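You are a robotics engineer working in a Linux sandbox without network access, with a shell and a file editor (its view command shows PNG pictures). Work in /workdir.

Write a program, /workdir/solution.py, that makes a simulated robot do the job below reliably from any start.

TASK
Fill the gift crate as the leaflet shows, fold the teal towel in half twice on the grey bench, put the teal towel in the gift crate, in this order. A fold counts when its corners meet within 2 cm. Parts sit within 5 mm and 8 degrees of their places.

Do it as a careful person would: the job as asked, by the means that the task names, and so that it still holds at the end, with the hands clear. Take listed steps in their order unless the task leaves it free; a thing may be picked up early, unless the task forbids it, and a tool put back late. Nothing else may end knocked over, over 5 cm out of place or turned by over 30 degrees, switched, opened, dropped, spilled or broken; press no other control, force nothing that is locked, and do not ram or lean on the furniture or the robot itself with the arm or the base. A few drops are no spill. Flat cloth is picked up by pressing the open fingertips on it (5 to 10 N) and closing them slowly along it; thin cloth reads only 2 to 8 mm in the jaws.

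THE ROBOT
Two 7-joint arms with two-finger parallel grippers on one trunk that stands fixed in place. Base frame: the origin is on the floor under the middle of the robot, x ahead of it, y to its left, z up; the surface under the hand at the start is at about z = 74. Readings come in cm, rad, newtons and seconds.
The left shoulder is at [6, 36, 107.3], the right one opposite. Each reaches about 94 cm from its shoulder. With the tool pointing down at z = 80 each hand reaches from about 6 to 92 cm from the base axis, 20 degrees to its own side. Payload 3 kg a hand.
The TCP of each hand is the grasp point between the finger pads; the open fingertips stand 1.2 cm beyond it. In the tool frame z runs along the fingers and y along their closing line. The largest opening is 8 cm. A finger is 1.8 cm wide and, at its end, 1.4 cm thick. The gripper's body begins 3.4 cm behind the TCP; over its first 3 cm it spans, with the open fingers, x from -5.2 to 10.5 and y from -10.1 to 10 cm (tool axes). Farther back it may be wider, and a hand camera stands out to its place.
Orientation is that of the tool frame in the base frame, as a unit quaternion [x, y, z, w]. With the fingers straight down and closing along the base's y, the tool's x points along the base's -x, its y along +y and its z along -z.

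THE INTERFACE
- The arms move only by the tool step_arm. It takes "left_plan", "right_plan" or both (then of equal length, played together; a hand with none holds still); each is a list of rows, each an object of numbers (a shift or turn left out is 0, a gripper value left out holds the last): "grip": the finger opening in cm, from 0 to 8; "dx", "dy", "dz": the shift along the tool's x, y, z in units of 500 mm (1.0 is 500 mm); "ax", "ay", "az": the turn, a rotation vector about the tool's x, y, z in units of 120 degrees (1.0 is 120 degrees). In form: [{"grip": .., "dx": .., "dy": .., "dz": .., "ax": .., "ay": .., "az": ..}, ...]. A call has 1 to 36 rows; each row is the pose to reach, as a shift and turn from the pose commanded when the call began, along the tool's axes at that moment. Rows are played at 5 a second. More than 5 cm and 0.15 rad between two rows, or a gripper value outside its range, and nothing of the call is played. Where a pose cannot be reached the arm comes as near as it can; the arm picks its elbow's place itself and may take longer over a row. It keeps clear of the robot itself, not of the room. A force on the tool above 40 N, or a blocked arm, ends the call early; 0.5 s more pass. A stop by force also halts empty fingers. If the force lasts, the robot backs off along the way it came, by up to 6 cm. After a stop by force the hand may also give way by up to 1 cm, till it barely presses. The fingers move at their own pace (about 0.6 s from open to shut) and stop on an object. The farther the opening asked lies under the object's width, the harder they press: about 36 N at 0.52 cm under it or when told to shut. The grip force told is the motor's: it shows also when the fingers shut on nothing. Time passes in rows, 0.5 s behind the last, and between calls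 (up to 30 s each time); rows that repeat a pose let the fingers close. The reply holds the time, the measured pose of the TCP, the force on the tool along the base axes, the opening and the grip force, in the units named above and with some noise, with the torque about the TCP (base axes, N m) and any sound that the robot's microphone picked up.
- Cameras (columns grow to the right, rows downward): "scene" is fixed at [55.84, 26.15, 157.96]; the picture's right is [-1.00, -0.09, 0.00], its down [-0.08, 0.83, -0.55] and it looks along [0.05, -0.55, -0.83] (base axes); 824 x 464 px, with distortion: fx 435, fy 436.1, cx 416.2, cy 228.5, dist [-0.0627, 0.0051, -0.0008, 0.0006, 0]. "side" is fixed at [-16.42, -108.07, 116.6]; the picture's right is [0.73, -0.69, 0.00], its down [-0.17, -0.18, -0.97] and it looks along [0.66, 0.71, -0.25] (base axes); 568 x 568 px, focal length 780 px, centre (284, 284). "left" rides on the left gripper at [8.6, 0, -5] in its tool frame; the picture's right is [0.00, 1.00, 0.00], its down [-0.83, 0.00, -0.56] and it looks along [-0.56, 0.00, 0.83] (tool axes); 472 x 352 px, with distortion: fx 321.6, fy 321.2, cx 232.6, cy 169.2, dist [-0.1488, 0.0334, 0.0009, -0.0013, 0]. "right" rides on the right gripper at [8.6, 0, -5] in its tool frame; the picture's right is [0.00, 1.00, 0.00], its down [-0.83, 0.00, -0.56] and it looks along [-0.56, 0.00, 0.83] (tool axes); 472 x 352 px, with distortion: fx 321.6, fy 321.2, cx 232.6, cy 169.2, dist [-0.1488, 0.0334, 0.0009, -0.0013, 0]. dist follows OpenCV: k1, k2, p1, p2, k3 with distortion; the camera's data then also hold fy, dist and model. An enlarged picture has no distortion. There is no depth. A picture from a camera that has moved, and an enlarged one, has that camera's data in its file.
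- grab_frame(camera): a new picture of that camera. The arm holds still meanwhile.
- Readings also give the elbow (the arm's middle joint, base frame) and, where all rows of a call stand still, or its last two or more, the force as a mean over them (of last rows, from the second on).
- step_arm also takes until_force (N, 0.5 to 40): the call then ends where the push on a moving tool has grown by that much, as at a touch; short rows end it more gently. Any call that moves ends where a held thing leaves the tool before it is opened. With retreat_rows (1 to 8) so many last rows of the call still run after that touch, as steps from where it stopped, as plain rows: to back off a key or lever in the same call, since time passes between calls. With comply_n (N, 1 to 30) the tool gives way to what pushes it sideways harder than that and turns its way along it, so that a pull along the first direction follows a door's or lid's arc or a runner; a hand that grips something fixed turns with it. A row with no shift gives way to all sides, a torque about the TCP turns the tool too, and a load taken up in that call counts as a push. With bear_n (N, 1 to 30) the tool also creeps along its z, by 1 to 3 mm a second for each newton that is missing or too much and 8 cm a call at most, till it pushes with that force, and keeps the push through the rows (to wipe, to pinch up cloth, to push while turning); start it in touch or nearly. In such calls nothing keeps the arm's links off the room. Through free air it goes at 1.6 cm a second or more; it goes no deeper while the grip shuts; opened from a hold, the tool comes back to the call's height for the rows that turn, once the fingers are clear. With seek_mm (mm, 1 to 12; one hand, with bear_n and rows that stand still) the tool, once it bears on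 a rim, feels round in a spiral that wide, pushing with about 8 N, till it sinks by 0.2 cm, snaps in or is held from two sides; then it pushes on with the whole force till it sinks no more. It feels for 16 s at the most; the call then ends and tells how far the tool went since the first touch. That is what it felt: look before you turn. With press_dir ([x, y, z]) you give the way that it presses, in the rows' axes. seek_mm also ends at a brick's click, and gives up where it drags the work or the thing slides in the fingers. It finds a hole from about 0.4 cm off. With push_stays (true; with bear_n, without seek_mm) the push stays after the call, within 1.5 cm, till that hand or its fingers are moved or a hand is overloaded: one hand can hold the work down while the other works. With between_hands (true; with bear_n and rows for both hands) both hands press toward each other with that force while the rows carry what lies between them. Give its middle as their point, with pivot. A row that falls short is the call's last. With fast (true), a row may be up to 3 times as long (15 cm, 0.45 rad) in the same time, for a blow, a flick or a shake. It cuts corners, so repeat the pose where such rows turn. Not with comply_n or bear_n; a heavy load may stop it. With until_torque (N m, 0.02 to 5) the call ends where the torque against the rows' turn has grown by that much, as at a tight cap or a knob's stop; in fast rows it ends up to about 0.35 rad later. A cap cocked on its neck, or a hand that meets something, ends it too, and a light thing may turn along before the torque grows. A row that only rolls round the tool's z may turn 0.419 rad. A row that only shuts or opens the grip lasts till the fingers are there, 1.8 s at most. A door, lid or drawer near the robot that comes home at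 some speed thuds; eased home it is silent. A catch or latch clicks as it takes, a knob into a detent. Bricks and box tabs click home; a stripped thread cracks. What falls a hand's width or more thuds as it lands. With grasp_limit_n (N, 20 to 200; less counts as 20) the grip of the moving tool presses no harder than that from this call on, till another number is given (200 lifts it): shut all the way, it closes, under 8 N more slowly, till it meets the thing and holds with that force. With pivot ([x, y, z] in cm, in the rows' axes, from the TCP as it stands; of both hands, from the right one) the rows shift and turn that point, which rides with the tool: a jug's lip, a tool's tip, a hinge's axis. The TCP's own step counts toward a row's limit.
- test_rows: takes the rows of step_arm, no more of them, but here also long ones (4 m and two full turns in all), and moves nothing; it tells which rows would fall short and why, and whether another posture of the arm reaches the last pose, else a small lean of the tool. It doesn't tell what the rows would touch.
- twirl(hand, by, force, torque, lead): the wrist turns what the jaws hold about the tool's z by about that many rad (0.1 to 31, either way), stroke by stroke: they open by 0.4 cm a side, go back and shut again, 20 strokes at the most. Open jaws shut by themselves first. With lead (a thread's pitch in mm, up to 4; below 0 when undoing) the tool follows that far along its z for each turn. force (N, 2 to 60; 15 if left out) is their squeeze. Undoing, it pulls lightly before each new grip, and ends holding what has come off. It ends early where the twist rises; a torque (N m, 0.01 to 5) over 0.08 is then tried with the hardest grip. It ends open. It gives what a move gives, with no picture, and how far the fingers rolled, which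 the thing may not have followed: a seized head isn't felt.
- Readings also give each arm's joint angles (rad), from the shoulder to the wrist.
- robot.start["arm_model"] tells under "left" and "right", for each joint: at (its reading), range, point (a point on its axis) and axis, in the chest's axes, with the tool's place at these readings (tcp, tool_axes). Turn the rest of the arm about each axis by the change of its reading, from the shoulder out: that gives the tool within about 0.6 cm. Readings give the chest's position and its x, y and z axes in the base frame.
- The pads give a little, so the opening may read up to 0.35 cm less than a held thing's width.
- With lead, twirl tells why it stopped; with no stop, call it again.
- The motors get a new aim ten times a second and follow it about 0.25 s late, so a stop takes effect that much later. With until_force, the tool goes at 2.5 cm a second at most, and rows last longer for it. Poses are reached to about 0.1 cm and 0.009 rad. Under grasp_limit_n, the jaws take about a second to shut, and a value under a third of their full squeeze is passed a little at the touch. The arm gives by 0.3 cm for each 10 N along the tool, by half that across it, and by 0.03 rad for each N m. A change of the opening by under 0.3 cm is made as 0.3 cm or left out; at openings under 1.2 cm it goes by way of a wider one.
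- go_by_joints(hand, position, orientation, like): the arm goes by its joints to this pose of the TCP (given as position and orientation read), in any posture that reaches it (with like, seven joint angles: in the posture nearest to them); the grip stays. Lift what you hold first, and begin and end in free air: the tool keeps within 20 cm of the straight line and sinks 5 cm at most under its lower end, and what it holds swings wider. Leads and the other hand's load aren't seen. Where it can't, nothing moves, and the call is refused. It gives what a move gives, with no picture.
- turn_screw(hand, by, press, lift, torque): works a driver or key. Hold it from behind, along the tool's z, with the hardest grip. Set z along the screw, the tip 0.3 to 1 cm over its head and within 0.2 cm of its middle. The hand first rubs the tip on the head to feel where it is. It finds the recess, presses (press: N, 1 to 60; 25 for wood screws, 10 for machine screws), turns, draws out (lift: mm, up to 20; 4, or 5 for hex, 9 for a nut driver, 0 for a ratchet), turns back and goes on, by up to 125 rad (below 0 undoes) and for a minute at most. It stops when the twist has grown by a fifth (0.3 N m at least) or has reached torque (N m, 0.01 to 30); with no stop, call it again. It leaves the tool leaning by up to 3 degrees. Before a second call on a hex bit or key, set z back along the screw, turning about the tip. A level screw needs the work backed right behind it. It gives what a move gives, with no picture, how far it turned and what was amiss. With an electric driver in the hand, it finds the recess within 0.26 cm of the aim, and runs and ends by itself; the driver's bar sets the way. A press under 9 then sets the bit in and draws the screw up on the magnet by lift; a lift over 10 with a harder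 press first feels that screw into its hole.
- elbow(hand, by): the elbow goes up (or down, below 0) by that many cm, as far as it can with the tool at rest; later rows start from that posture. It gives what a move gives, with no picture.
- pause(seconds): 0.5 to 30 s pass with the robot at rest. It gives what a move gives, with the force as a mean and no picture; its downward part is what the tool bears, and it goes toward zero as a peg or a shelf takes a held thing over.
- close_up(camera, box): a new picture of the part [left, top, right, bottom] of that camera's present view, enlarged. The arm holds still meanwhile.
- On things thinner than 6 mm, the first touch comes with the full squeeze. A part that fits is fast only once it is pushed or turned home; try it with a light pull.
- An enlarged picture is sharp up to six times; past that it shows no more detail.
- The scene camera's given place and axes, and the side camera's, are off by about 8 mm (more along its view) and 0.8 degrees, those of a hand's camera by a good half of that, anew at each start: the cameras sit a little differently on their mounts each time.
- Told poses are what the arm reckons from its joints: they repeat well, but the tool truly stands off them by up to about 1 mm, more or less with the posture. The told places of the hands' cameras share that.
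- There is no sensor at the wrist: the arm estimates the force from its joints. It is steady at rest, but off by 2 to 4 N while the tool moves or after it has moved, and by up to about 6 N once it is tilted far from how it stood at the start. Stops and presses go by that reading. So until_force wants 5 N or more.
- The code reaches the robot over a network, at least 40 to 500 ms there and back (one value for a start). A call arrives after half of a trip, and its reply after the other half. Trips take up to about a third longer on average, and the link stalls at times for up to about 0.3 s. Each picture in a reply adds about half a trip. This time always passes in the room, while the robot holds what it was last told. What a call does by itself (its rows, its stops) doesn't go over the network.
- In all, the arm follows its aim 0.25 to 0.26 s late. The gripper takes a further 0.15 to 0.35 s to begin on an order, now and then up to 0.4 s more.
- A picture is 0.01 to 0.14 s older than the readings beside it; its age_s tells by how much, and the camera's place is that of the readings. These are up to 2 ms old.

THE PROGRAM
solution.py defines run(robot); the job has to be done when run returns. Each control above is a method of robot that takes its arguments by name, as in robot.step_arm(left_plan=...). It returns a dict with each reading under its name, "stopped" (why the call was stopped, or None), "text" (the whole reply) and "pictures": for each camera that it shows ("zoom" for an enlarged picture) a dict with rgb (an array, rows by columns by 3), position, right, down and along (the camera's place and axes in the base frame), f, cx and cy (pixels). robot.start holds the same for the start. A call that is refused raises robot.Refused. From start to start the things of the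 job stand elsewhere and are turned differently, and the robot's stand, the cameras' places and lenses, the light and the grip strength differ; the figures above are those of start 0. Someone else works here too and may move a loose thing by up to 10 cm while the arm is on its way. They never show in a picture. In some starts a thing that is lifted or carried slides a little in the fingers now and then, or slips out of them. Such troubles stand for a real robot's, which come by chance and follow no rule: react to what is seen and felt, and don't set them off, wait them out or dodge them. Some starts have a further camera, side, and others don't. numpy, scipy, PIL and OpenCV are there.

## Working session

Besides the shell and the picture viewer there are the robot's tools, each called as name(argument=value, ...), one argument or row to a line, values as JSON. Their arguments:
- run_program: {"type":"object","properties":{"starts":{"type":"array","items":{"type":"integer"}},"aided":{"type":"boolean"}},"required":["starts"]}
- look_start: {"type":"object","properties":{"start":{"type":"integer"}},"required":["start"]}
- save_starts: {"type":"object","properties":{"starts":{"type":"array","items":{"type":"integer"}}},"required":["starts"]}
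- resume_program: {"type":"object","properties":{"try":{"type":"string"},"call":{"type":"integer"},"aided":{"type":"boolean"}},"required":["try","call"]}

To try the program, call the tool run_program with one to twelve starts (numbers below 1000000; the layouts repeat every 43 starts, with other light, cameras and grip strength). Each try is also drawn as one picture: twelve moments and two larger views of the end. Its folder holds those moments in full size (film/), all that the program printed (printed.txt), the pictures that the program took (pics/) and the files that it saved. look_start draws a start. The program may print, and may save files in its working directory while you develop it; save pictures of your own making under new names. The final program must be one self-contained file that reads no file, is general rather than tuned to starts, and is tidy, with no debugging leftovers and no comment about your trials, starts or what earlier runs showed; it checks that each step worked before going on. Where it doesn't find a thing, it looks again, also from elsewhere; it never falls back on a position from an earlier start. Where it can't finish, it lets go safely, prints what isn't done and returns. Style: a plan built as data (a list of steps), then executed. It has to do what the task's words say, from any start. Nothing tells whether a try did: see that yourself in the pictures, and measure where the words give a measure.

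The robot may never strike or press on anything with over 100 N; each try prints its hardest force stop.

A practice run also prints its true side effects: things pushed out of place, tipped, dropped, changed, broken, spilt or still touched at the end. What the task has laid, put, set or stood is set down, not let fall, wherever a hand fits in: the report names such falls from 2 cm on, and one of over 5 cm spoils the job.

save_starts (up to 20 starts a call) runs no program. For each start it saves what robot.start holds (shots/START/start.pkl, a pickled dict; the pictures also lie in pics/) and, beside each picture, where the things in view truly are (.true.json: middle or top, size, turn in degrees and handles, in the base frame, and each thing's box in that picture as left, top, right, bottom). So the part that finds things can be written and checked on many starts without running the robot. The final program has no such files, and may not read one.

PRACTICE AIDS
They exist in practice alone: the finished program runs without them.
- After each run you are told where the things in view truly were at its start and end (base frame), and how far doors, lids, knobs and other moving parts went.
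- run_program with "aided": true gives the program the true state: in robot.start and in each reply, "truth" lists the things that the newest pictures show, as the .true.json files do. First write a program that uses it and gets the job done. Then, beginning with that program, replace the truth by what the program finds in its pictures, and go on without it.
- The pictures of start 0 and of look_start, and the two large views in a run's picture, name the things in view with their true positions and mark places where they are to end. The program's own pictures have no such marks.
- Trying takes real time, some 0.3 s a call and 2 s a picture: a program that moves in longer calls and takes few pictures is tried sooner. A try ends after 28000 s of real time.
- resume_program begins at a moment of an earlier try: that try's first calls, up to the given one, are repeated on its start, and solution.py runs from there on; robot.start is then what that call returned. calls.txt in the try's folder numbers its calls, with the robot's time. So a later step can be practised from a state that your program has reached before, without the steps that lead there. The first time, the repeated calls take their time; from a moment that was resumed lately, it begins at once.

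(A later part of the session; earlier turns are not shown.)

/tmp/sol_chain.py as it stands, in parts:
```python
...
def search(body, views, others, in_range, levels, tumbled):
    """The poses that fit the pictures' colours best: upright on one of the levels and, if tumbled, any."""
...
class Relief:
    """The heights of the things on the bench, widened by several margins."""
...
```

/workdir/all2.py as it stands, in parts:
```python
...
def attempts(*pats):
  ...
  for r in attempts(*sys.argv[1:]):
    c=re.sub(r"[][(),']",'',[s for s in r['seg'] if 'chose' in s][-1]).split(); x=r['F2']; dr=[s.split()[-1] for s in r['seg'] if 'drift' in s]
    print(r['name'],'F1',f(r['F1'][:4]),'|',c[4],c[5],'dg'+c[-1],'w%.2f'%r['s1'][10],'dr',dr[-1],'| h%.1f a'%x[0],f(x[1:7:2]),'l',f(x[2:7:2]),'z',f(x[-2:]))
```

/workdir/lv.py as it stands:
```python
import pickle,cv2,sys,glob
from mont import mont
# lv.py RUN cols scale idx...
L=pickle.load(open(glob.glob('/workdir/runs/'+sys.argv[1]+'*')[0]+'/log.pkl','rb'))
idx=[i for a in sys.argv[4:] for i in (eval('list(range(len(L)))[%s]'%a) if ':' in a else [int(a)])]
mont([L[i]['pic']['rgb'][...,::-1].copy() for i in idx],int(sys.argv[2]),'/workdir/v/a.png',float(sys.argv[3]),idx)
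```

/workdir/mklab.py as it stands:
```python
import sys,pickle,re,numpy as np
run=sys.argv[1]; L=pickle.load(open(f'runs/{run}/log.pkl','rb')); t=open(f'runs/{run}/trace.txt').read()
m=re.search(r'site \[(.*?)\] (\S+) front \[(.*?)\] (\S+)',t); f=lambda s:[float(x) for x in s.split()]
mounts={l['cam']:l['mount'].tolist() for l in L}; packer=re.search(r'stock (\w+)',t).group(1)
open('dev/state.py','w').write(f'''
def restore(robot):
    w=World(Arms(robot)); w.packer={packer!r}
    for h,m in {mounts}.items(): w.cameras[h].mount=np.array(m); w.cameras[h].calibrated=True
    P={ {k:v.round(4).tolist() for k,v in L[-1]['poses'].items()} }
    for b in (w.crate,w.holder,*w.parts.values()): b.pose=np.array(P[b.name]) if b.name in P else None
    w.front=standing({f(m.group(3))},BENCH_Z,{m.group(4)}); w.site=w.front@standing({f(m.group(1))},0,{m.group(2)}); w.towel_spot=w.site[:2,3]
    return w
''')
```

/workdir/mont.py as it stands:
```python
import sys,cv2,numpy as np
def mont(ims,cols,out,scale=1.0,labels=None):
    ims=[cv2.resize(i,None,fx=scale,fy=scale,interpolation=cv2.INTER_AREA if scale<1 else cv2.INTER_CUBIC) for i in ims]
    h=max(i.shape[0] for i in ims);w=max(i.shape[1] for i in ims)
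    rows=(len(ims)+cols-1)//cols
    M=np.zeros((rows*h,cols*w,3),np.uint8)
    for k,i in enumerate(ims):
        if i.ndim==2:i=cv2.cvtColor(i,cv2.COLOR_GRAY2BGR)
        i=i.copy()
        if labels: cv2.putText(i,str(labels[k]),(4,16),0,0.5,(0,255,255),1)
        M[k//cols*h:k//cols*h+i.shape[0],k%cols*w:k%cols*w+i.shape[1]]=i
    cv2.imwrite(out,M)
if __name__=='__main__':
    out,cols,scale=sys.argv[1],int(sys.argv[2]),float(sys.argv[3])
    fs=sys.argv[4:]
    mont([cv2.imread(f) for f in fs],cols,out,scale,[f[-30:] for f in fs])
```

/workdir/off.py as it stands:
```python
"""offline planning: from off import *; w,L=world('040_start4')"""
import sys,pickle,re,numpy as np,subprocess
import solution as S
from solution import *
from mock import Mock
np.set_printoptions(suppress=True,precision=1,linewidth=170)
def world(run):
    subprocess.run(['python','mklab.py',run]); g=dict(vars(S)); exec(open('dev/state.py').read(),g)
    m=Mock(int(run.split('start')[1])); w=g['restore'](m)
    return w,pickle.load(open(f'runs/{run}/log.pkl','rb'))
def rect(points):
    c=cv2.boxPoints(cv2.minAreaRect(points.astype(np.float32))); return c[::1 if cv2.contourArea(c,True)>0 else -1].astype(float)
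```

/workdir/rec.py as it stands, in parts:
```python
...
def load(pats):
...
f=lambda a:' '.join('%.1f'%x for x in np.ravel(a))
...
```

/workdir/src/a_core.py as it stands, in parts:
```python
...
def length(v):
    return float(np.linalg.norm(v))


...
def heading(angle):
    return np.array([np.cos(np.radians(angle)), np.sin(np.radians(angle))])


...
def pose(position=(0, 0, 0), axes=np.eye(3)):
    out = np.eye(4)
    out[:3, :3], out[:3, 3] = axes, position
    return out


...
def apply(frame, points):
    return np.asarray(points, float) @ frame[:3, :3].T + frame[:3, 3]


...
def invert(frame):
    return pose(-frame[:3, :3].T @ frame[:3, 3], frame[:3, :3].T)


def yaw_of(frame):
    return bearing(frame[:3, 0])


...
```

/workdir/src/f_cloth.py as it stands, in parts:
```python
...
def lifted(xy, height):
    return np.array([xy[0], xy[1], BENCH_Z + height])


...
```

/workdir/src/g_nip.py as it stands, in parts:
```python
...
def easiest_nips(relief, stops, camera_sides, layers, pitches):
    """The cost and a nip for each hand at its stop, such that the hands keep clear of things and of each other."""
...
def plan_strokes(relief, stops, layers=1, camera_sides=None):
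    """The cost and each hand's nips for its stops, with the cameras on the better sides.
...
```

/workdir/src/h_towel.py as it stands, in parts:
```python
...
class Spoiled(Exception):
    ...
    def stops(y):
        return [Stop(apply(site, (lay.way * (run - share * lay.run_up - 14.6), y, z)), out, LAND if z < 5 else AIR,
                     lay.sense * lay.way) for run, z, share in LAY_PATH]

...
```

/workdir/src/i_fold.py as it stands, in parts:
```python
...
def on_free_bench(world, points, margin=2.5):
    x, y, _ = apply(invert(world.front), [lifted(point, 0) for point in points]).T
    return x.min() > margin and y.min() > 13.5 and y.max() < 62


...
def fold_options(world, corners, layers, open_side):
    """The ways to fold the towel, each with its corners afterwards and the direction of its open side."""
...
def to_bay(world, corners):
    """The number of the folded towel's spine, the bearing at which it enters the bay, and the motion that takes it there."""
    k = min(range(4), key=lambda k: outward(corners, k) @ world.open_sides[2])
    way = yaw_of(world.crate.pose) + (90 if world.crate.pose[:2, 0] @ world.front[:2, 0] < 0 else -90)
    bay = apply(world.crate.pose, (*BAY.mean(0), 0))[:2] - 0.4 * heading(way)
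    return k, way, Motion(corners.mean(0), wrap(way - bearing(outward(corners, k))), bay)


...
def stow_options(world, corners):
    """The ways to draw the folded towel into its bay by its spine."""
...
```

```bash
cd /workdir && tail -32 runs/072_start60/trace.txt | cut -c1-170; echo; tail -14 runs/072_start52/trace.txt | cut -c1-170
```

```text
958|1872   q3 right 0.9 ['see_towel'] st ey-34 tw61
959|1874   q3 right 0.0 ['see_towel'] go ey-30 tw61
964|1882 see L1 area 799 [29.28 29.76] gap 4.6 open 0.93 top 76.7 LOG 101
964|1882 chose -17.9 shove [('l', 1, 0, 0, 0)] 
973|1904   SHOVED -90/-91 [-13.16  12.67]
976|1907 see L1 area 695 [26.87 29.53] gap 3.4 open 0.81 top 77.3 LOG 102
976|1907 chose -12.9 (-1, -1, 1.0) [('l', -1, 18, 0, 179), ('r', 1, 24, 0, 179)] 
981|1923 pinch [('left', 0.37, 75.87, 0, 0, -100), ('right', 0.41, 75.41, 0, 0, 43)]
991|1937 stretch 31.0 35.6
1007|1963 see L1 area 529 [29.87 30.42] gap 19.2 open 0.64 top 75.7 LOG 103
1007|1963 chose -20.4 shove [('l', -1, 0, 0, 276)] 
1016|1987   SHOVED 141/141 [-14.13 -10.19]
1019|1990 see L1 area 540 [29.94 30.04] gap 18.5 open 0.63 top 75.8 LOG 104
1019|1990 chose -21.6 (-1, -1, 1.0) [('l', -1, 18, 0, 179), ('r', 1, 24, 0, 179)] 
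1024|2006 pinch [('left', 0.31, 75.48, 0, 0, -80), ('right', 0.37, 75.44, 0, 0, 53)]
1031|2016 stretch 24.8 24.5
1045|2040 see L1 area 810 [29.45 30.02] gap 3.4 open 0.93 top 76.3 LOG 105
1045|2040 chose 0.7 None [('l', -1, 18, 0, 179)] 
1050|2054 pinch [('left', 0.44, 75.7, 0, 0, -27)]
1059|2071   hung
1062|2075 see L1 area 255 [15.69 23.83] gap 5.8 open 0.31 top 78.2 LOG 106
1062|2075 chose -14.1 (-1, 1, 1.0) [('l', 1, 18, 0, 179), ('r', -1, 24, 0, 179)] 
1067|2092 pinch [('left', 0.48, 75.67, 0, 0, -83), ('right', 0.85, 75.65, 0, 0, 52)]
1083|2114 stretch 21.4 35.0
1097|2137 see L1 area 505 [29.16 29.74] gap 17.5 open 0.59 top 77.6 LOG 107
1097|2137 chose -17.3 shove [('l', -1, 0, 0, 259)] 
1106|2162   SHOVED 125/125 [-10.28  -8.38]
1111|2168 see L1 area 522 [29.46 29.98] gap 16.6 open 0.61 top 77.6 LOG 108
1111|2168 chose -22.0 (-1, -1, 1.0) [('l', -1, 18, 0, 179), ('r', 1, 24, 0, 179)] 
1116|2183 pinch [('left', 0.31, 75.49, 0, 0, -80), ('right', 0.37, 75.43, 0, 0, 54)]
1123|2194 stretch 25.1 24.4
1138|2221 end

788|1613   SHOVED 176/176 [-3.45  0.11]
790|1616   elbow right
790|1616   q3 right 0.3 ['see_towel'] el ey-23 tw141
796|1628 see L4 area 211 [14.64 15.52] gap 1.2 open 0.26 top 77.1 LOG 102
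796|1628 R F2 1.33 0.38 0.16 1.33 -0.11 0.37 -0.45 0.3 0.8 1.7 2.6
798|1630 see L4 area 211 [14.65 15.53] gap 1.2 open 0.26 top 77.1 LOG 103
798|1630 R F2 1.33 0.38 0.16 1.33 -0.1 0.37 -0.45 0.3 0.8 1.7 2.6
813|1645 SPREAD est 1.45 true 1.33   LOG 107
820|1656   RELOCATED crate
823|1664 see L4 area 211 [14.61 15.52] gap 1.2 open 0.26 top 77.1 LOG 110
823|1664 R F2 1.33 0.38 0.16 1.33 -0.1 0.37 -0.45 0.3 0.8 1.7 2.6
823|1664 no option
823|1664 SPOILED the folded towel cannot be taken where it lies
824|1668 end
```

```bash
cd /workdir && grep -E "see L1|chose|stretch|hung|SPOILED|FORCED|no option|PUT|SPREAD" runs/072_start60/trace.txt | tail -75 | cut -c1-110 | sed -e 's/\[(.*//' | awk '{$1="";printf "%s |", $0; if ($0 ~ /stretch|hung|SPOILED|FORCED|shove|PUT/) print ""}' | sed -e 's/see L1 area//g; s/top [0-9.]*//g'
```

```text
 chose -21.6 (-1, -1, 1.0) | stretch 24.8 24.8 |
  860 [29.75 29.95] gap 1.0 open 1.0  LOG 59 | chose 4.5 far -1 |  858 [29.69 29.86] gap 0.9 open 1.0  LOG 60 | chose 4.5 far -1 | chose 2.7 far -90 | chose 0.2 shove |
 SPREAD est 1.69 true 1.90 LOG 81 | no option | SPOILED the folded towel cannot be taken where it lies |
  220 [15.21 15.95] gap 1.3 open 0.27  LOG 85 | chose 0.7 None | hung |
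  143 [10.57 16.49] gap 2.4 open 0.17  LOG 86 | no option | chose 0.7 None | hung |
  234 [15.7 18.27] gap 5.1 open 0.28  LOG 87 | chose -9.2 shove |
  230 [16. 17.64] gap 5.2 open 0.28  LOG 88 | chose -11.1 (-1, 1, 1.0) | stretch 16.7 25.1 |
  206 [12.89 23.68] gap 5.5 open 0.24  LOG 89 | chose -7.2 (-1, 1, 1.0) | stretch 20.4 23.9 |
  267 [15.19 24.61] gap 3.4 open 0.32  LOG 90 | chose -11.1 (-1, -1, 1.0) | stretch 16.8 19.4 |
  617 [27.72 29.61] gap 9.7 open 0.72  LOG 91 | chose -17.5 shove |
  604 [26.69 29.56] gap 10.0 open 0.7  LOG 92 | chose -18.2 (-1, -1, 1.0) | stretch 24.5 24.9 |
  856 [29.87 29.97] gap 1.2 open 1.0  LOG 93 | chose -18.1 shove |
  717 [29.32 29.98] gap 8.0 open 0.84  LOG 94 | chose -18.6 (-1, -1, 1.0) | stretch 25.0 24.7 |
  824 [29.73 30.12] gap 1.7 open 0.95  LOG 95 | chose -18.0 shove |
  690 [29.1 29.68] gap 9.9 open 0.8  LOG 96 | chose -18.5 (-1, -1, 1.0) | stretch 25.0 24.8 |
  767 [26.76 30.4 ] gap 1.1 open 0.89  LOG 97 | chose -17.7 shove |
  644 [26.33 30.34] gap 6.0 open 0.76  LOG 98 | chose -18.0 (-1, -1, 1.0) | stretch 25.6 24.9 |
  724 [25.56 29.84] gap 0.6 open 0.85  LOG 99 | chose -17.5 shove |
  658 [27.16 29.27] gap 4.1 open 0.76  LOG 100 | chose -12.9 (-1, -1, 1.0) | stretch 21.2 21.4 |
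  799 [29.28 29.76] gap 4.6 open 0.93  LOG 101 | chose -17.9 shove |
  695 [26.87 29.53] gap 3.4 open 0.81  LOG 102 | chose -12.9 (-1, -1, 1.0) | stretch 31.0 35.6 |
  529 [29.87 30.42] gap 19.2 open 0.64  LOG 103 | chose -20.4 shove |
  540 [29.94 30.04] gap 18.5 open 0.63  LOG 104 | chose -21.6 (-1, -1, 1.0) | stretch 24.8 24.5 |
  810 [29.45 30.02] gap 3.4 open 0.93  LOG 105 | chose 0.7 None | hung |
  255 [15.69 23.83] gap 5.8 open 0.31  LOG 106 | chose -14.1 (-1, 1, 1.0) | stretch 21.4 35.0 |
  505 [29.16 29.74] gap 17.5 open 0.59  LOG 107 | chose -17.3 shove |
  522 [29.46 29.98] gap 16.6 open 0.61  LOG 108 | chose -22.0 (-1, -1, 1.0) | stretch 25.1 24.4 |
```

```bash
cd /workdir && cat > t_a.py <<'E'
from off import *
for run,i in (('072_start52',110),('072_start60',84)):
    w,L=world(run); c=rect(L[i]['outline']); print(run,'front',w.front[:2,3],yaw_of(w.front),'crate',w.crate.pose[:2,3],yaw_of(w.crate.pose),'towel',c.mean(0),'site',w.site[:2,3] if w.site is not None else None)
    rl=Relief(w,None,12)
    for s1 in (1,-1):
      w.open_sides={2:w.front[:2,1],1:s1*w.front[:2,0]}
      for extra in (0,3,6):
        k,way,m=to_bay(w,c); cc=c-extra*heading(way)
        for o in stow_options(w,cc):
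            (h,st),=o.stops.items()
            print(s1,extra,h,'dist %.1f'%length(m.goal-cc.mean(0)),'cost %.1f'%plan_strokes(rl,o.stops,4)[0], [[''.join('x.'[bool(np.isfinite(easiest_nips(r,{h:s},[sd],4,[p])[0]))] for s in st) for p in (-24,-12,0,12,24)] for sd in (1,-1) for r in (rl,)] if extra==0 else '')
E
python t_a.py 2>&1 | cut -c1-220
```

```text
Traceback (most recent call last):
  File "/workdir/t_a.py", line 3, in <module>
    w,L=world(run); c=rect(L[i]['outline']); print(run,'front',w.front[:2,3],yaw_of(w.front),'crate',w.crate.pose[:2,3],yaw_of(w.crate.pose),'towel',c.mean(0),'site',w.site[:2,3] if w.site is not None else None)
        ~~~~~^^^^^
  File "/workdir/off.py", line 9, in world
    m=Mock(int(run.split('start')[1])); w=g['restore'](m)
  File "/workdir/mock.py", line 11, in __init__
    st,T=load(n); s.start=st; s.B=true_bodies(T); s.falls=dict(falls); s.t=0; s.held=None; s.calls=0; s.pics=[]
         ~~~~^^^
  File "/workdir/tr.py", line 3, in load
    d=pickle.load(open(f'/workdir/shots/{s}/start.pkl','rb'))
                  ~~~~^^^^^^^^^^^^^^^^^^^^^^^^^^^^^^^^^^^^^^
FileNotFoundError: [Errno 2] No such file or directory: '/workdir/shots/52/start.pkl'
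```

```bash
cd /workdir && sed -i "s/m=Mock(int(run.split('start')\[1\]))/m=Mock(int(run.split('start')[1])%43)/" off.py && cat mklab.py | head -30 && cat >> t_a.py <<'E'
for i in (59,93,95,97):
    c=rect(L[i]['outline']); print(i,apply(invert(w.front),[lifted(p,0) for p in c])[:,:2].ravel(),on_free_bench(w,c,.5),[(round(o.cost,1),round(plan_strokes(rl,o.stops,1)[0],1)) for o in fold_options(w,c,1,None)])
E
python t_a.py 2>&1 | cut -c1-260; grep site runs/072_start60/trace.txt
```

```text
import sys,pickle,re,numpy as np
run=sys.argv[1]; L=pickle.load(open(f'runs/{run}/log.pkl','rb')); t=open(f'runs/{run}/trace.txt').read()
m=re.search(r'site \[(.*?)\] (\S+) front \[(.*?)\] (\S+)',t); f=lambda s:[float(x) for x in s.split()]
mounts={l['cam']:l['mount'].tolist() for l in L}; packer=re.search(r'stock (\w+)',t).group(1)
open('dev/state.py','w').write(f'''
def restore(robot):
    w=World(Arms(robot)); w.packer={packer!r}
    for h,m in {mounts}.items(): w.cameras[h].mount=np.array(m); w.cameras[h].calibrated=True
    P={ {k:v.round(4).tolist() for k,v in L[-1]['poses'].items()} }
    for b in (w.crate,w.holder,*w.parts.values()): b.pose=np.array(P[b.name]) if b.name in P else None
    w.front=standing({f(m.group(3))},BENCH_Z,{m.group(4)}); w.site=w.front@standing({f(m.group(1))},0,{m.group(2)}); w.towel_spot=w.site[:2,3]
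    return w
''')
072_start52 front [ 52.1 -18.6] -0.8 crate [ 70.6 -18.7] -1.7593072374039076 towel [65.   6.1] site [70.6 15.1]
1 0 left dist 24.2 cost inf [['x.......', 'x.......', 'x.......', 'x......x', 'x.....xx'], ['x.....xx', 'x......x', 'x.......', 'x.......', 'x......x']]
1 0 right dist 24.2 cost inf [['x.......', 'x.......', 'x.......', 'x.......', 'x.......'], ['x.......', 'x.......', 'x.......', 'x.......', 'x......x']]
1 3 left dist 27.2 cost inf 
1 3 right dist 27.2 cost inf 
1 6 left dist 30.2 cost 1.9 
1 6 right dist 30.2 cost 0.1 
-1 0 left dist 24.2 cost inf [['x.......', 'x.......', 'x.......', 'x......x', 'x.....xx'], ['x.....xx', 'x......x', 'x.......', 'x.......', 'x.......']]
-1 0 right dist 24.2 cost inf [['x.......', 'x.......', 'x.......', 'x.......', 'x.......'], ['x.......', 'x.......', 'x.......', 'x.......', 'x.......']]
-1 3 left dist 27.2 cost inf 
-1 3 right dist 27.2 cost inf 
-1 6 left dist 30.2 cost 1.3 
-1 6 right dist 30.2 cost 0.2 
072_start60 front [ 53.7 -19.6] -0.2 crate [ 75.3 -20.5] 5.5030729378343155 towel [66.3  3.1] site [71.8 11.4]
1 0 left dist 24.0 cost inf [['x......x', 'x......x', 'x......x', 'x.....xx', 'x....xxx'], ['x....xxx', 'x.....xx', 'x......x', 'x......x', 'x......x']]
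1 0 right dist 24.0 cost inf [['x.......', 'x.......', 'x.......', 'x.......', 'xx......'], ['xx......', 'x.......', 'x.......', 'x.......', 'x......x']]
1 3 left dist 27.0 cost inf 
1 3 right dist 27.0 cost inf 
1 6 left dist 30.0 cost inf 
1 6 right dist 30.0 cost 0.1 
-1 0 left dist 24.0 cost inf [['x.......', 'x......x', 'x......x', 'x.....xx', 'x....xxx'], ['x....xxx', 'x.....xx', 'x......x', 'x......x', 'x.......']]
-1 0 right dist 24.0 cost inf [['x.......', 'x.......', 'x.......', 'x.......', 'x.......'], ['x.......', 'x.......', 'x.......', 'x.......', 'x.......']]
-1 3 left dist 27.0 cost inf 
-1 3 right dist 27.0 cost inf 
-1 6 left dist 30.0 cost 7.0 
-1 6 right dist 30.0 cost 0.2 
59 [ 2.9 16.1 32.8 15.5 33.3 45.3  3.5 45.9] True [(np.float64(1.0), inf), (np.float64(2.3), inf), (np.float64(3.6), inf), (np.float64(5.0), inf), (np.float64(1.0), inf), (np.float64(2.3), inf), (np.float64(3.6), inf), (np.float64(5.0), inf), (np.float64(2.0),
93 [ 3.  15.3 32.7 13.4 34.7 43.2  4.9 45.2] False [(np.float64(0.9), inf), (np.float64(2.3), inf), (np.float64(3.6), inf), (np.float64(4.9), inf), (np.float64(0.9), inf), (np.float64(2.3), inf), (np.float64(3.6), inf), (np.float64(4.9), inf), (np.float64(2.0)
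95 [ 3.7 15.7 33.3 14.6 34.4 44.7  4.7 45.7] True [(np.float64(1.0), inf), (np.float64(2.3), inf), (np.float64(3.6), inf), (np.float64(5.0), inf), (np.float64(1.0), inf), (np.float64(2.3), inf), (np.float64(3.6), inf), (np.float64(5.0), inf), (np.float64(2.0),
97 [ 3.8 15.2 30.5 15.1 30.6 45.5  3.9 45.6] True [(np.float64(1.0), inf), (np.float64(2.3), inf), (np.float64(3.7), inf), (np.float64(5.0), inf), (np.float64(1.0), inf), (np.float64(2.3), inf), (np.float64(3.7), inf), (np.float64(5.0), inf), (np.float64(2.0),
42|61 site [18. 31.] 0 front [ 53.73 -19.58] -0.2 [True, True]
```

```bash
cd /workdir && grep -B9 -A1 " R F1" runs/072_start71/trace.txt | grep -v "q3\|elbow" | cut -c1-140; grep site runs/072_start71/trace.txt; grep -h "stretch" runs/072_start71/trace.txt | awk '{printf "%s/%s ",$3,$4}'; cat runs/072_start71/printed.txt | head
```

```text
235|578 see L1 area 855 [29.81 30.01] gap 2.1 open 0.99 top 76.2 LOG 26
235|578 chose 3.2 far -3 [('l', -1, 24, 0, -3), ('r', 1, 12, 6, -3)] drag 8
237|584 see L1 area 856 [29.77 30.01] gap 2.0 open 0.99 top 76.2 LOG 27
237|584 chose 3.5 far -4 [('l', -1, 12, 0, -3), ('r', 1, 12, 12, -3)] drag 4
240|594 sight [0.02, -0.25]
244|607 pinch [('left', 0.65, 75.46, 0, 0, -80), ('right', 0.65, 75.44, 0, 0, 51)]
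251|616 sight [0.12, 0.62]
251|616 drift 0.22
263|643 see L2 area 416 [14.86 30.22] gap 1.6 open 0.5 top 76.4 LOG 32
263|643 R F1 -0.8 -1.65 0.6 1.57 1.0 1.3
263|643 chose 1.4 far -93 [('l', 1, 18, 6, -92)] drag 0
--
485|1182 see L1 area 863 [29.87 29.97] gap 2.1 open 1.0 top 75.8 LOG 56
485|1182 chose 3.3 far -3 [('l', -1, 24, 0, -3), ('r', 1, 12, 12, -3)] drag 8
487|1187 see L1 area 863 [29.91 29.98] gap 2.1 open 1.0 top 75.8 LOG 57
487|1187 chose 3.3 far -4 [('l', -1, 24, 0, -3), ('r', 1, 12, 12, -3)] drag 8
490|1198 sight [0.02, 0.07]
494|1212 pinch [('left', 0.47, 75.51, 0, 0, -83), ('right', 0.42, 75.49, 0, 0, 49)]
501|1221 sight [0.07, -0.88]
501|1221 drift -0.10
514|1251 see L2 area 435 [15.01 30.61] gap 0.9 open 0.52 top 77.0 LOG 62
514|1251 R F1 -0.75 0.96 1.74 -0.6 1.4 3.0
514|1251 chose 0.1 far 88 [('l', -1, 24, 0, 87)] drag 0
--
723|1733 see L1 area 858 [29.72 29.85] gap 2.1 open 1.0 top 76.0 LOG 85
723|1733 chose 3.8 far -1 [('l', -1, 24, 0, -1), ('r', 1, 12, 12, -1)] drag 8
725|1740 see L1 area 857 [29.72 29.84] gap 2.2 open 1.0 top 76.0 LOG 86
725|1740 chose 3.7 far -1 [('l', -1, 24, 0, 0), ('r', 1, 12, 12, 0)] drag 8
728|1751 sight [-0.03, 0.07]
732|1765 pinch [('left', 0.6, 75.52, 0, 0, -82), ('right', 0.39, 75.47, 0, 0, 50)]
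739|1775 sight [0.07, 1.02]
739|1775 drift 0.67
751|1801 see L2 area 426 [14.88 30.56] gap 1.2 open 0.51 top 76.1 LOG 91
751|1801 R F1 1.5 1.1 -1.0 0.6 2.0 1.2
751|1801 chose 0.1 far 88 [('l', -1, 24, 0, 87)] drag 0
42|83 site [18. 40.] 0 front [ 47.98 -25.2 ] -1.0 [True, True]
16.8/18.7 24.6/25.8 25.2/25.2 23.7/25.4 25.0/24.9 22.8/25.7 23.1/23.5 21.7/23.1 21.9/22.5 18.1/36.1 23.2/23.4 24.9/24.6 Stopped: the towel's corners lie 2.2 cm apart. Not done: check that its corners meet; put the towel in the crate; check that it lies inside; check that its corners still meet
```

```bash
cd /workdir; grep -n "^CRATE\|^BAY" src/*.py
```

```text
src/a_core.py:182:CRATE_FLOOR, INSERT_TOP, CRATE_TOP = 0.6, 3.0, 5.0
src/a_core.py:183:BAY = np.array([[-16.7, -10.5], [3.7, 10.5]])       # the towel's compartment
```

```bash
cd /workdir && cat > t_a.py <<'E'
from all2 import *
for r in attempts('069','070','071','072'):
    c=[s for s in r['pre'] if 'chose' in s][-1]; dg=int(c.split()[-1])
    if dg>1 or max(abs(r['F1'][[0,2]]-(0,.57)))>1.05: print(r['name'],re.sub(r"[][(),']",'',c.split('far')[1]),[s.split('sight')[1] for s in r['pre'] if 'sight' in s],f(r['F1'][:4]))
E
python t_a.py; python lv.py 072_start71 3 0.85 27 30 31 57 60 61 86 89 90
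```

```text
69_0a  -3 l -1 24 6 -2 r 1 12 18 -2 drag 4 [' [-0.03, -0.23]', ' [0.82, 0.42]'] -0.5 0.6 0.4 1.3
69_1a  -1 l -1 24 0 0 r 1 12 18 0 drag 4 [' [-0.03, 0.02]', ' [0.37, 0.02]'] -0.5 0.8 0.7 1.0
69_10a  2 l -1 24 0 1 r 1 18 6 1 drag 4 [' [-0.18, -0.03]', ' [0.87, 0.17]'] -0.6 1.4 0.8 1.5
69_14a  2 l -1 24 0 1 r 1 18 0 1 drag 8 [' [-0.18, 0.27]', ' [0.62, 0.02]'] 0.0 0.9 0.4 1.2
69_17a  1 l -1 24 0 0 r 1 12 6 0 drag 12 [' [-0.13, -0.23]', ' [0.47, 0.67]'] -0.0 0.6 -0.3 1.3
69_18a  -3 l -1 24 0 -3 r 1 12 6 -3 drag 8 [' [-0.18, -0.08]', ' [0.12, 0.27]'] -0.0 0.6 0.9 1.4
69_22a  5 l -1 24 0 4 r 1 12 18 4 drag 8 [' [-0.03, 0.17]', ' [0.57, -0.08]'] -0.5 0.5 0.2 1.4
69_29a  -2 l -1 24 0 -2 r 1 12 12 -2 drag 12 [' [-0.08, -0.2]', ' [0.32, -0.03]'] 0.1 0.5 -0.2 1.0
69_4a  1 l -1 24 0 1 r 1 12 18 1 drag 8 [' [-0.3, 0.07]', ' [0.12, -0.28]'] 0.6 0.1 0.8 0.9
69_6a  -3 l -1 24 0 -3 r 1 12 6 -3 drag 4 [' [-0.1, 0.07]', ' [0.27, 0.92]'] 0.6 -0.3 -0.2 0.1
70_15a  2 l -1 24 0 1 r 1 12 6 1 drag 12 [' [0.07, -0.0]', ' [0.67, 0.82]'] -0.7 0.2 -0.8 1.1
70_17a  1 l -1 24 0 1 r 1 6 6 1 drag 12 [' [-0.13, -0.28]', ' [0.62, 0.87]'] 0.1 0.1 0.8 1.3
70_20a  -1 l -1 24 0 0 r 1 12 6 0 drag 12 [' [0.07, -0.0]', ' [0.27, 0.27]'] 1.3 -0.1 0.6 0.8
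70_20b  0 l -1 24 0 0 r 1 12 6 0 drag 12 [' [0.02, 0.02]', ' [0.02, 0.37]'] 0.5 0.5 1.6 1.0
70_25a  -0 l -1 24 0 0 r 1 12 12 0 drag 12 [' [-0.13, -0.05]', ' [0.12, 0.32]'] 0.9 -0.4 0.2 0.9
70_28a  5 l -1 24 0 5 r 1 12 12 5 drag 12 [' [-0.18, 0.02]', ' [0.32, 0.22]'] -0.2 -0.0 0.0 0.9
70_30a  -2 l -1 24 0 -2 r 1 12 18 -2 drag 8 [' [-0.23, -0.23]', ' [0.97, 1.07]'] -0.1 -0.0 0.3 0.9
70_38a  4 l -1 24 0 3 r 1 12 12 3 drag 12 [' [-0.13, -0.0]', ' [0.07, 1.22]'] 0.1 0.8 0.6 1.0
70_5a  -6 l -1 24 0 -5 r 1 12 12 -5 drag 8 [' [-0.08, 0.02]', ' [0.37, 0.62]'] -0.0 0.3 1.4 1.2
70_7a  3 l -1 24 0 3 r 1 12 18 3 drag 8 [' [-0.08, 0.07]', ' [0.17, 0.32]'] -0.1 0.2 0.3 1.1
70_8a  4 l -1 24 0 3 r 1 12 12 3 drag 12 [' [-0.13, -0.13]', ' [0.62, 0.22]'] 0.0 -0.1 -0.1 0.4
70_9a  -1 l -1 24 0 -1 r 1 12 12 -1 drag 8 [' [-0.03, -0.03]', ' [1.07, 0.32]'] -0.3 0.2 0.0 0.8
71_44a  -3 l -1 24 0 -2 r 1 12 12 -2 drag 4 [' [-0.28, 0.07]', ' [0.72, -0.03]'] 0.4 0.7 2.1 1.6
71_45a  -1 l -1 24 0 0 r 1 18 18 0 drag 8 [' [-0.23, -0.13]', ' [0.32, 0.52]'] -0.1 0.7 1.8 1.0
71_51a  -0 l -1 24 6 0 r 1 12 18 0 drag 12 [' [-0.03, 0.02]', ' [0.07, 0.57]'] 0.0 0.1 0.1 0.6
71_55a  6 l -1 24 0 6 r 1 12 24 6 drag 8 [' [-0.13, 0.17]', ' [0.17, 0.2]'] 1.1 0.9 0.6 1.3
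71_56a  -0 l -1 24 0 0 r 1 12 18 0 drag 4 [' [-0.18, -0.0]', ' [0.25, 0.07]'] 0.3 0.4 0.3 0.5
71_59a  3 l -1 24 0 2 r 1 12 12 2 drag 8 [' [0.12, 0.22]', ' [-0.23, -0.08]'] 0.5 0.7 0.6 1.3
71_62a  -4 l -1 24 0 -3 r 1 6 12 -3 drag 4 [' [-0.08, -0.03]', ' [0.77, 0.57]'] -0.4 -0.0 0.0 0.7
71_63a  5 l -1 24 0 5 r 1 -6 12 5 drag 12 [' [-0.08, -0.03]', ' [1.42, 0.27]'] 0.2 0.2 0.3 1.3
71_68a  1 l -1 24 0 0 r 1 12 6 0 drag 12 [' [-0.1, 0.12]', ' [0.27, 0.17]'] 0.4 0.4 1.2 1.0
71_72a  -5 l -1 24 0 -5 r 1 12 12 -5 drag 8 [' [-0.18, -0.18]', ' [0.07, 0.02]'] 0.4 -0.0 0.4 0.5
71_73a  -1 l -1 24 0 -1 r 1 12 18 -1 drag 8 [' [-0.03, 0.15]', ' [0.42, 0.97]'] 0.6 0.2 0.1 0.9
71_81a  -3 l -1 24 0 -2 r 1 12 6 -2 drag 12 [' [-0.13, 0.05]', ' [0.42, 0.75]'] 0.7 0.3 1.3 1.4
72_46a  1 l -1 24 0 1 r 1 18 12 1 drag 8 [' [-0.08, -0.03]', ' [0.72, 0.07]'] -0.9 1.0 0.1 1.2
72_46b  2 l -1 24 0 1 r 1 12 6 1 drag 8 [' [0.02, 0.02]', ' [0.02, 0.12]'] 0.8 0.4 0.5 0.6
72_46c  1 l -1 24 0 0 r 1 12 12 0 drag 4 [' [0.07, 0.02]', ' [0.82, -0.08]'] -0.8 0.9 0.1 1.1
72_47a  -1 l -1 24 0 0 r 1 12 12 0 drag 8 [' [-0.18, 0.17]', ' [0.32, -0.18]'] 0.5 0.7 1.0 1.2
72_47b  4 l -1 24 0 4 r 1 12 12 4 drag 12 [' [-0.18, 0.17]', ' [0.32, 0.07]'] 0.2 0.8 0.5 1.3
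72_47c  2 l -1 24 0 2 r 1 12 12 2 drag 12 [' [-0.18, 0.12]', ' [0.32, -0.18]'] 0.2 0.1 0.1 0.6
72_48a  -0 l -1 24 0 0 r 1 12 24 0 drag 8 [' [-0.13, -0.08]', ' [0.27, 0.32]'] 0.4 0.3 1.0 0.8
72_48b  -5 l -1 24 0 -5 r 1 12 6 -5 drag 8 [' [-0.13, -0.08]', ' [0.67, 0.02]'] -0.4 1.0 1.4 1.3
72_50a  2 l -1 24 0 2 r 1 12 18 2 drag 8 [' [-0.23, -0.03]', ' [-0.18, 0.27]'] -0.8 0.7 0.8 1.6
72_50b  6 l -1 24 0 5 r 1 12 24 5 drag 8 [' [-0.28, 0.02]', ' [0.92, 0.57]'] -0.5 0.5 -0.5 1.6
72_52a  -5 l -1 24 0 -4 r 1 12 6 -4 drag 12 [' [-0.13, 0.15]', ' [0.85, 0.27]'] 0.1 0.5 0.0 1.2
72_52b  -0 l -1 24 0 0 r 1 12 12 0 drag 12 [' [-0.03, 0.12]', ' [0.52, 0.55]'] 0.1 1.1 0.4 1.7
72_52c  2 l -1 24 0 1 r 1 6 12 1 drag 12 [' [-0.13, 0.2]', ' [0.47, 0.02]'] 0.2 0.4 1.2 1.0
72_53a  2 l -1 24 0 1 r 1 18 0 1 drag 4 [' [-0.43, -0.08]', ' [0.62, 0.17]'] -0.2 0.5 0.2 1.1
72_53b  -2 l -1 24 0 -2 r 1 24 6 -2 drag 4 [' [-0.35, -0.23]', ' [0.32, 0.52]'] 0.2 0.4 0.0 1.2
72_57a  6 l -1 24 0 6 r 1 12 0 6 drag 8 [' [-0.08, 0.05]', ' [0.52, 0.22]'] -0.8 -0.0 -0.2 1.5
72_57b  -9 l -1 24 0 -8 r 1 24 0 -8 drag 4 [' [-0.13, 0.1]', ' [0.15, 0.37]'] -0.1 0.6 0.6 1.4
72_60a  0 l -1 24 6 0 r 1 6 12 0 drag 12 [' [-0.18, 0.02]', ' [0.62, 0.82]'] -0.7 0.3 0.9 1.6
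72_60b  -1 l -1 24 0 0 r 1 12 6 0 drag 12 [' [-0.38, -0.03]', ' [0.45, 0.67]'] -0.2 0.9 1.3 1.2
72_61a  5 l -1 24 0 4 r 1 12 18 4 drag 8 [' [-0.13, -0.03]', ' [0.12, 0.47]'] -0.2 1.0 0.5 1.5
72_61b  0 l -1 24 0 0 r 1 18 12 0 drag 8 [' [-0.05, -0.08]', ' [0.52, 0.37]'] 0.7 0.5 0.4 1.2
72_61c  1 l -1 24 0 0 r 1 12 18 0 drag 8 [' [-0.18, -0.03]', ' [0.32, 0.45]'] -0.1 0.6 0.7 0.9
72_64a  -2 l -1 24 0 -2 r 1 12 12 -2 drag 4 [' [-0.23, 0.07]', ' [0.67, -0.08]'] 0.1 0.2 -0.3 0.5
72_64b  -2 l -1 24 0 -1 r 1 12 6 -1 drag 8 [' [-0.28, -0.28]', ' [1.1, 0.07]'] 0.8 0.7 1.9 1.5
72_64c  -0 l -1 24 0 0 r 1 12 12 0 drag 4 [' [-0.13, 0.32]', ' [1.02, -0.08]'] -0.4 1.0 0.6 1.6
72_66a  2 l -1 24 0 1 r 1 12 0 1 drag 0 [' [-0.13, -0.28]', ' [-0.03, -0.08]'] -1.1 0.1 0.2 0.8
72_66b  89 l -1 24 -6 88 r -1 12 12 88 drag 0 [' [-0.38, -0.28]', ' [0.27, 0.12]'] 1.1 0.4 1.6 0.5
72_71a  -4 l -1 12 0 -3 r 1 12 12 -3 drag 4 [' [0.02, -0.25]', ' [0.12, 0.62]'] -0.8 -1.6 0.6 1.6
72_71b  -4 l -1 24 0 -3 r 1 12 12 -3 drag 8 [' [0.02, 0.07]', ' [0.07, -0.88]'] -0.8 1.0 1.7 -0.6
72_71c  -1 l -1 24 0 0 r 1 12 12 0 drag 8 [' [-0.03, 0.07]', ' [0.07, 1.02]'] 1.5 1.1 -1.0 0.6
```

View /workdir/v/a.png

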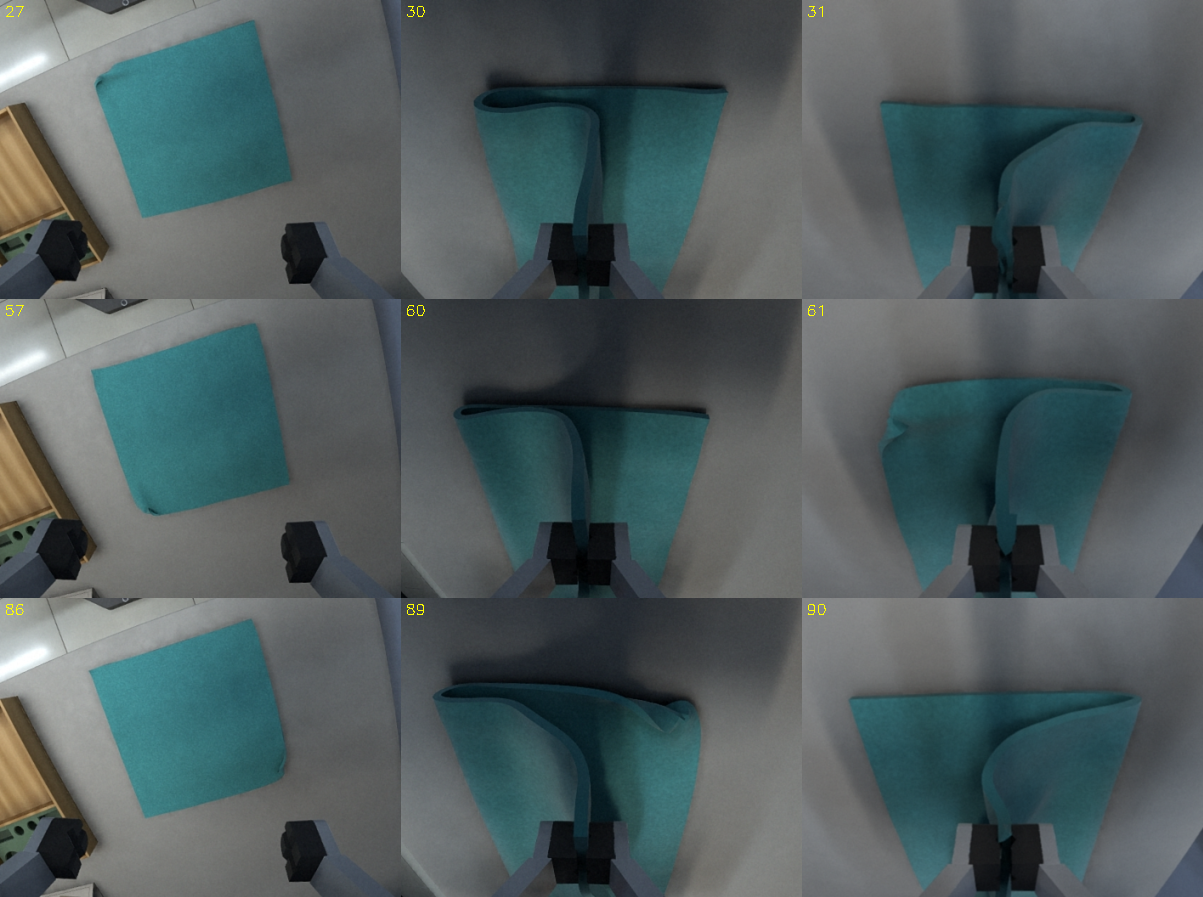

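```bash
cd /workdir && cat > t_a.py <<'E'
from all2 import *
g=[(float(re.search(r'gap (\S+)',r['pre'][0]).group(1)),r['name'],r['F2'][0]) for r in attempts('069','070','071','072')]
print(len(g),sorted(g)[-9:], np.median([x[0] for x in g]))
E
python t_a.py; for d in runs/07[12]*; do n=$(grep -c "see L1" $d/trace.txt); grep "see L1" $d/trace.txt | head -1 | cut -d' ' -f5,9-12 | tr '\n' ' '; done | cut -c1-600; echo; grep "see L1" runs/072_start71/trace.txt | head -12 | cut -c1-90; grep -h -A3 "SHOVED" runs/072_*/trace.txt | grep -c L4
```

```text
66 [(1.2, '71_81a', np.float64(1.75)), (1.3, '72_57b', np.float64(0.91)), (1.4, '70_17a', np.float64(1.78)), (1.4, '72_52a', np.float64(2.38)), (1.5, '69_6a', np.float64(1.75)), (1.5, '72_53c', np.float64(2.24)), (2.0, '72_71a', np.float64(3.5)), (2.1, '72_71b', np.float64(4.53)), (2.2, '72_71c', np.float64(3.32))] 0.9
206 6.0 open 0.24 top 203 7.0 open 0.24 top 204 gap 6.3 open 0.23 207 8.4 open 0.24 top 197 gap 7.3 open 0.23 199 10.2 open 0.23 top 193 7.4 open 0.22 top 210 7.4 open 0.24 top 203 8.4 open 0.24 top 196 gap 5.7 open 0.23 203 6.8 open 0.23 top 205 8.0 open 0.23 top 207 8.0 open 0.24 top 181 9.8 open 0.21 top 202 7.5 open 0.23 top 207 5.8 open 0.23 top 212 6.8 open 0.24 top 200 7.2 open 0.24 top 206 8.4 open 0.24 top 218 6.4 open 0.24 top 195 6.0 open 0.23 top 210 4.6 open 0.25 top 205 6.0 open 0.24 top 207 5.7 open 0.24 top 

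38|76 see L1 area 207 [14.28 22.43] gap 5.7 open 0.24 top 79.6 LOG 14
44|94 see L1 area 207 [14.27 22.43] gap 5.6 open 0.24 top 79.6 LOG 17
71|160 see L1 area 759 [28.86 29.95] gap 4.5 open 0.88 top 78.2 LOG 18
83|190 see L1 area 610 [24.27 29.21] gap 3.8 open 0.7 top 78.1 LOG 19
111|258 see L1 area 780 [27.12 30.25] gap 0.9 open 0.91 top 75.3 LOG 20
125|298 see L1 area 619 [27.1  29.82] gap 8.7 open 0.72 top 76.6 LOG 21
151|362 see L1 area 748 [25.96 30.06] gap 0.9 open 0.86 top 75.8 LOG 22
165|400 see L1 area 662 [28.06 28.35] gap 4.2 open 0.77 top 76.6 LOG 23
194|469 see L1 area 865 [29.93 30.07] gap 0.8 open 1.0 top 74.9 LOG 24
206|504 see L1 area 715 [26.14 29.76] gap 2.0 open 0.83 top 77.0 LOG 25
235|578 see L1 area 855 [29.81 30.01] gap 2.1 open 0.99 top 76.2 LOG 26
237|584 see L1 area 856 [29.77 30.01] gap 2.0 open 0.99 top 76.2 LOG 27
58
```

```bash
cd /workdir && cat > t_a.py <<'E'
import glob,re,pickle,numpy as np
for d in sorted(glob.glob('runs/072*')):
    T=open(d+'/trace.txt').read().split('\n'); L=pickle.load(open(d+'/log.pkl','rb'))
    for n,l in enumerate(T):
        if 'floor 0.6' in l:
            s=[t for t in T[:n] if 'see L4' in t][-1]; i=int(s.split('LOG')[1]); c=L[i]['poses']['gift crate']; bay=(c@[-6.5,0,0,1])[:2]
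            f2=[t for t in T[:n] if 'R F2' in t][-1].split()[3]; cr=[t for t in T[n:] if 'R CR' in t][:1]
            print(d[5:],'dist %.1f'%np.linalg.norm(L[i]['outline'].mean(0)-bay),re.sub(r"[][(),']",'',l.split('0.6')[1]),f2,'->',cr[0].split()[3] if cr else None)
E
python t_a.py
```

```text
072_start48 dist 29.4  r -1 -6 0 -90  1.57 -> 1.2
072_start50 dist 29.3  r -1 -6 0 -91  1.42 -> 1.82
072_start57 dist 29.3  r -1 0 0 -89  0.6 -> 1.36
072_start57 dist 29.3  r -1 0 0 -89  0.91 -> 0.78
072_start61 dist 29.3  r -1 -6 0 -88  1.66 -> 1.53
072_start64 dist 29.3  l -1 -6 0 -87  1.12 -> 1.2
```

```bash
cd /workdir && cat > t_a.py <<'E'
from off import *
import glob
for d in sorted(glob.glob('runs/07[012]*')):
    T=open(d+'/trace.txt').read().split('\n'); w=None
    for n,l in enumerate(T):
        m=re.search(r'see L1 area (\d+) \[\s*(\S+)\s+(\S+)\s*\] gap (\S+) open (\S+).*LOG (\d+)',l)
        if m and float(m[5])>=.985:
            nx=next((t for t in T[n+1:] if 'chose' in t or 'no option' in t),'')
            if ' far ' not in nx:
                if w is None: w,L=world(d[5:])
                c=rect(L[int(m[6])]['outline']); q=apply(invert(w.front),[lifted(p,0) for p in c])[:,:2]
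                print(d[5:],m[1],m[2],m[3],m[4],'front %.0f'%w.front[0,3],'site',(invert(w.front)@w.site)[:2,3],'min',q.min(0),'max',q.max(0),nx.split(None,1)[1][:28])
E
python t_a.py 2>&1 | cut -c1-200
```

```text
072_start52 857 29.87 29.93 1.9 front 52 site [18. 34.] min [-1.6 14.6] max [32.8 49.1] chose -17.9 shove [('l', -1,
072_start53 863 29.95 29.95 3.0 front 29 site [23. 40.] min [ 7.9 25.4] max [38.  55.4] chose -18.0 shove [('l', 1, 
072_start60 856 29.87 29.97 1.2 front 54 site [18. 31.] min [ 3.  13.4] max [34.7 45.2] chose -18.1 shove [('l', -1,
072_start64 873 29.97 30.24 2.5 front 34 site [18. 40.] min [ 4.4 25. ] max [36.2 56.6] chose -18.1 shove [('l', 1, 
072_start64 863 29.93 30.21 2.8 front 34 site [18. 40.] min [ 2.9 24.2] max [34.1 55.7] chose -18.1 shove [('l', 1, 
072_start71 865 29.93 30.07 0.8 front 48 site [18. 40.] min [ 0.2 24.1] max [31.1 54.8] chose -18.1 shove [('l', 1, 
072_start71 853 29.91 30.07 2.4 front 48 site [18. 40.] min [ 1. 25.] max [34.8 58.7] chose -18.0 shove [('l', 1, 
```

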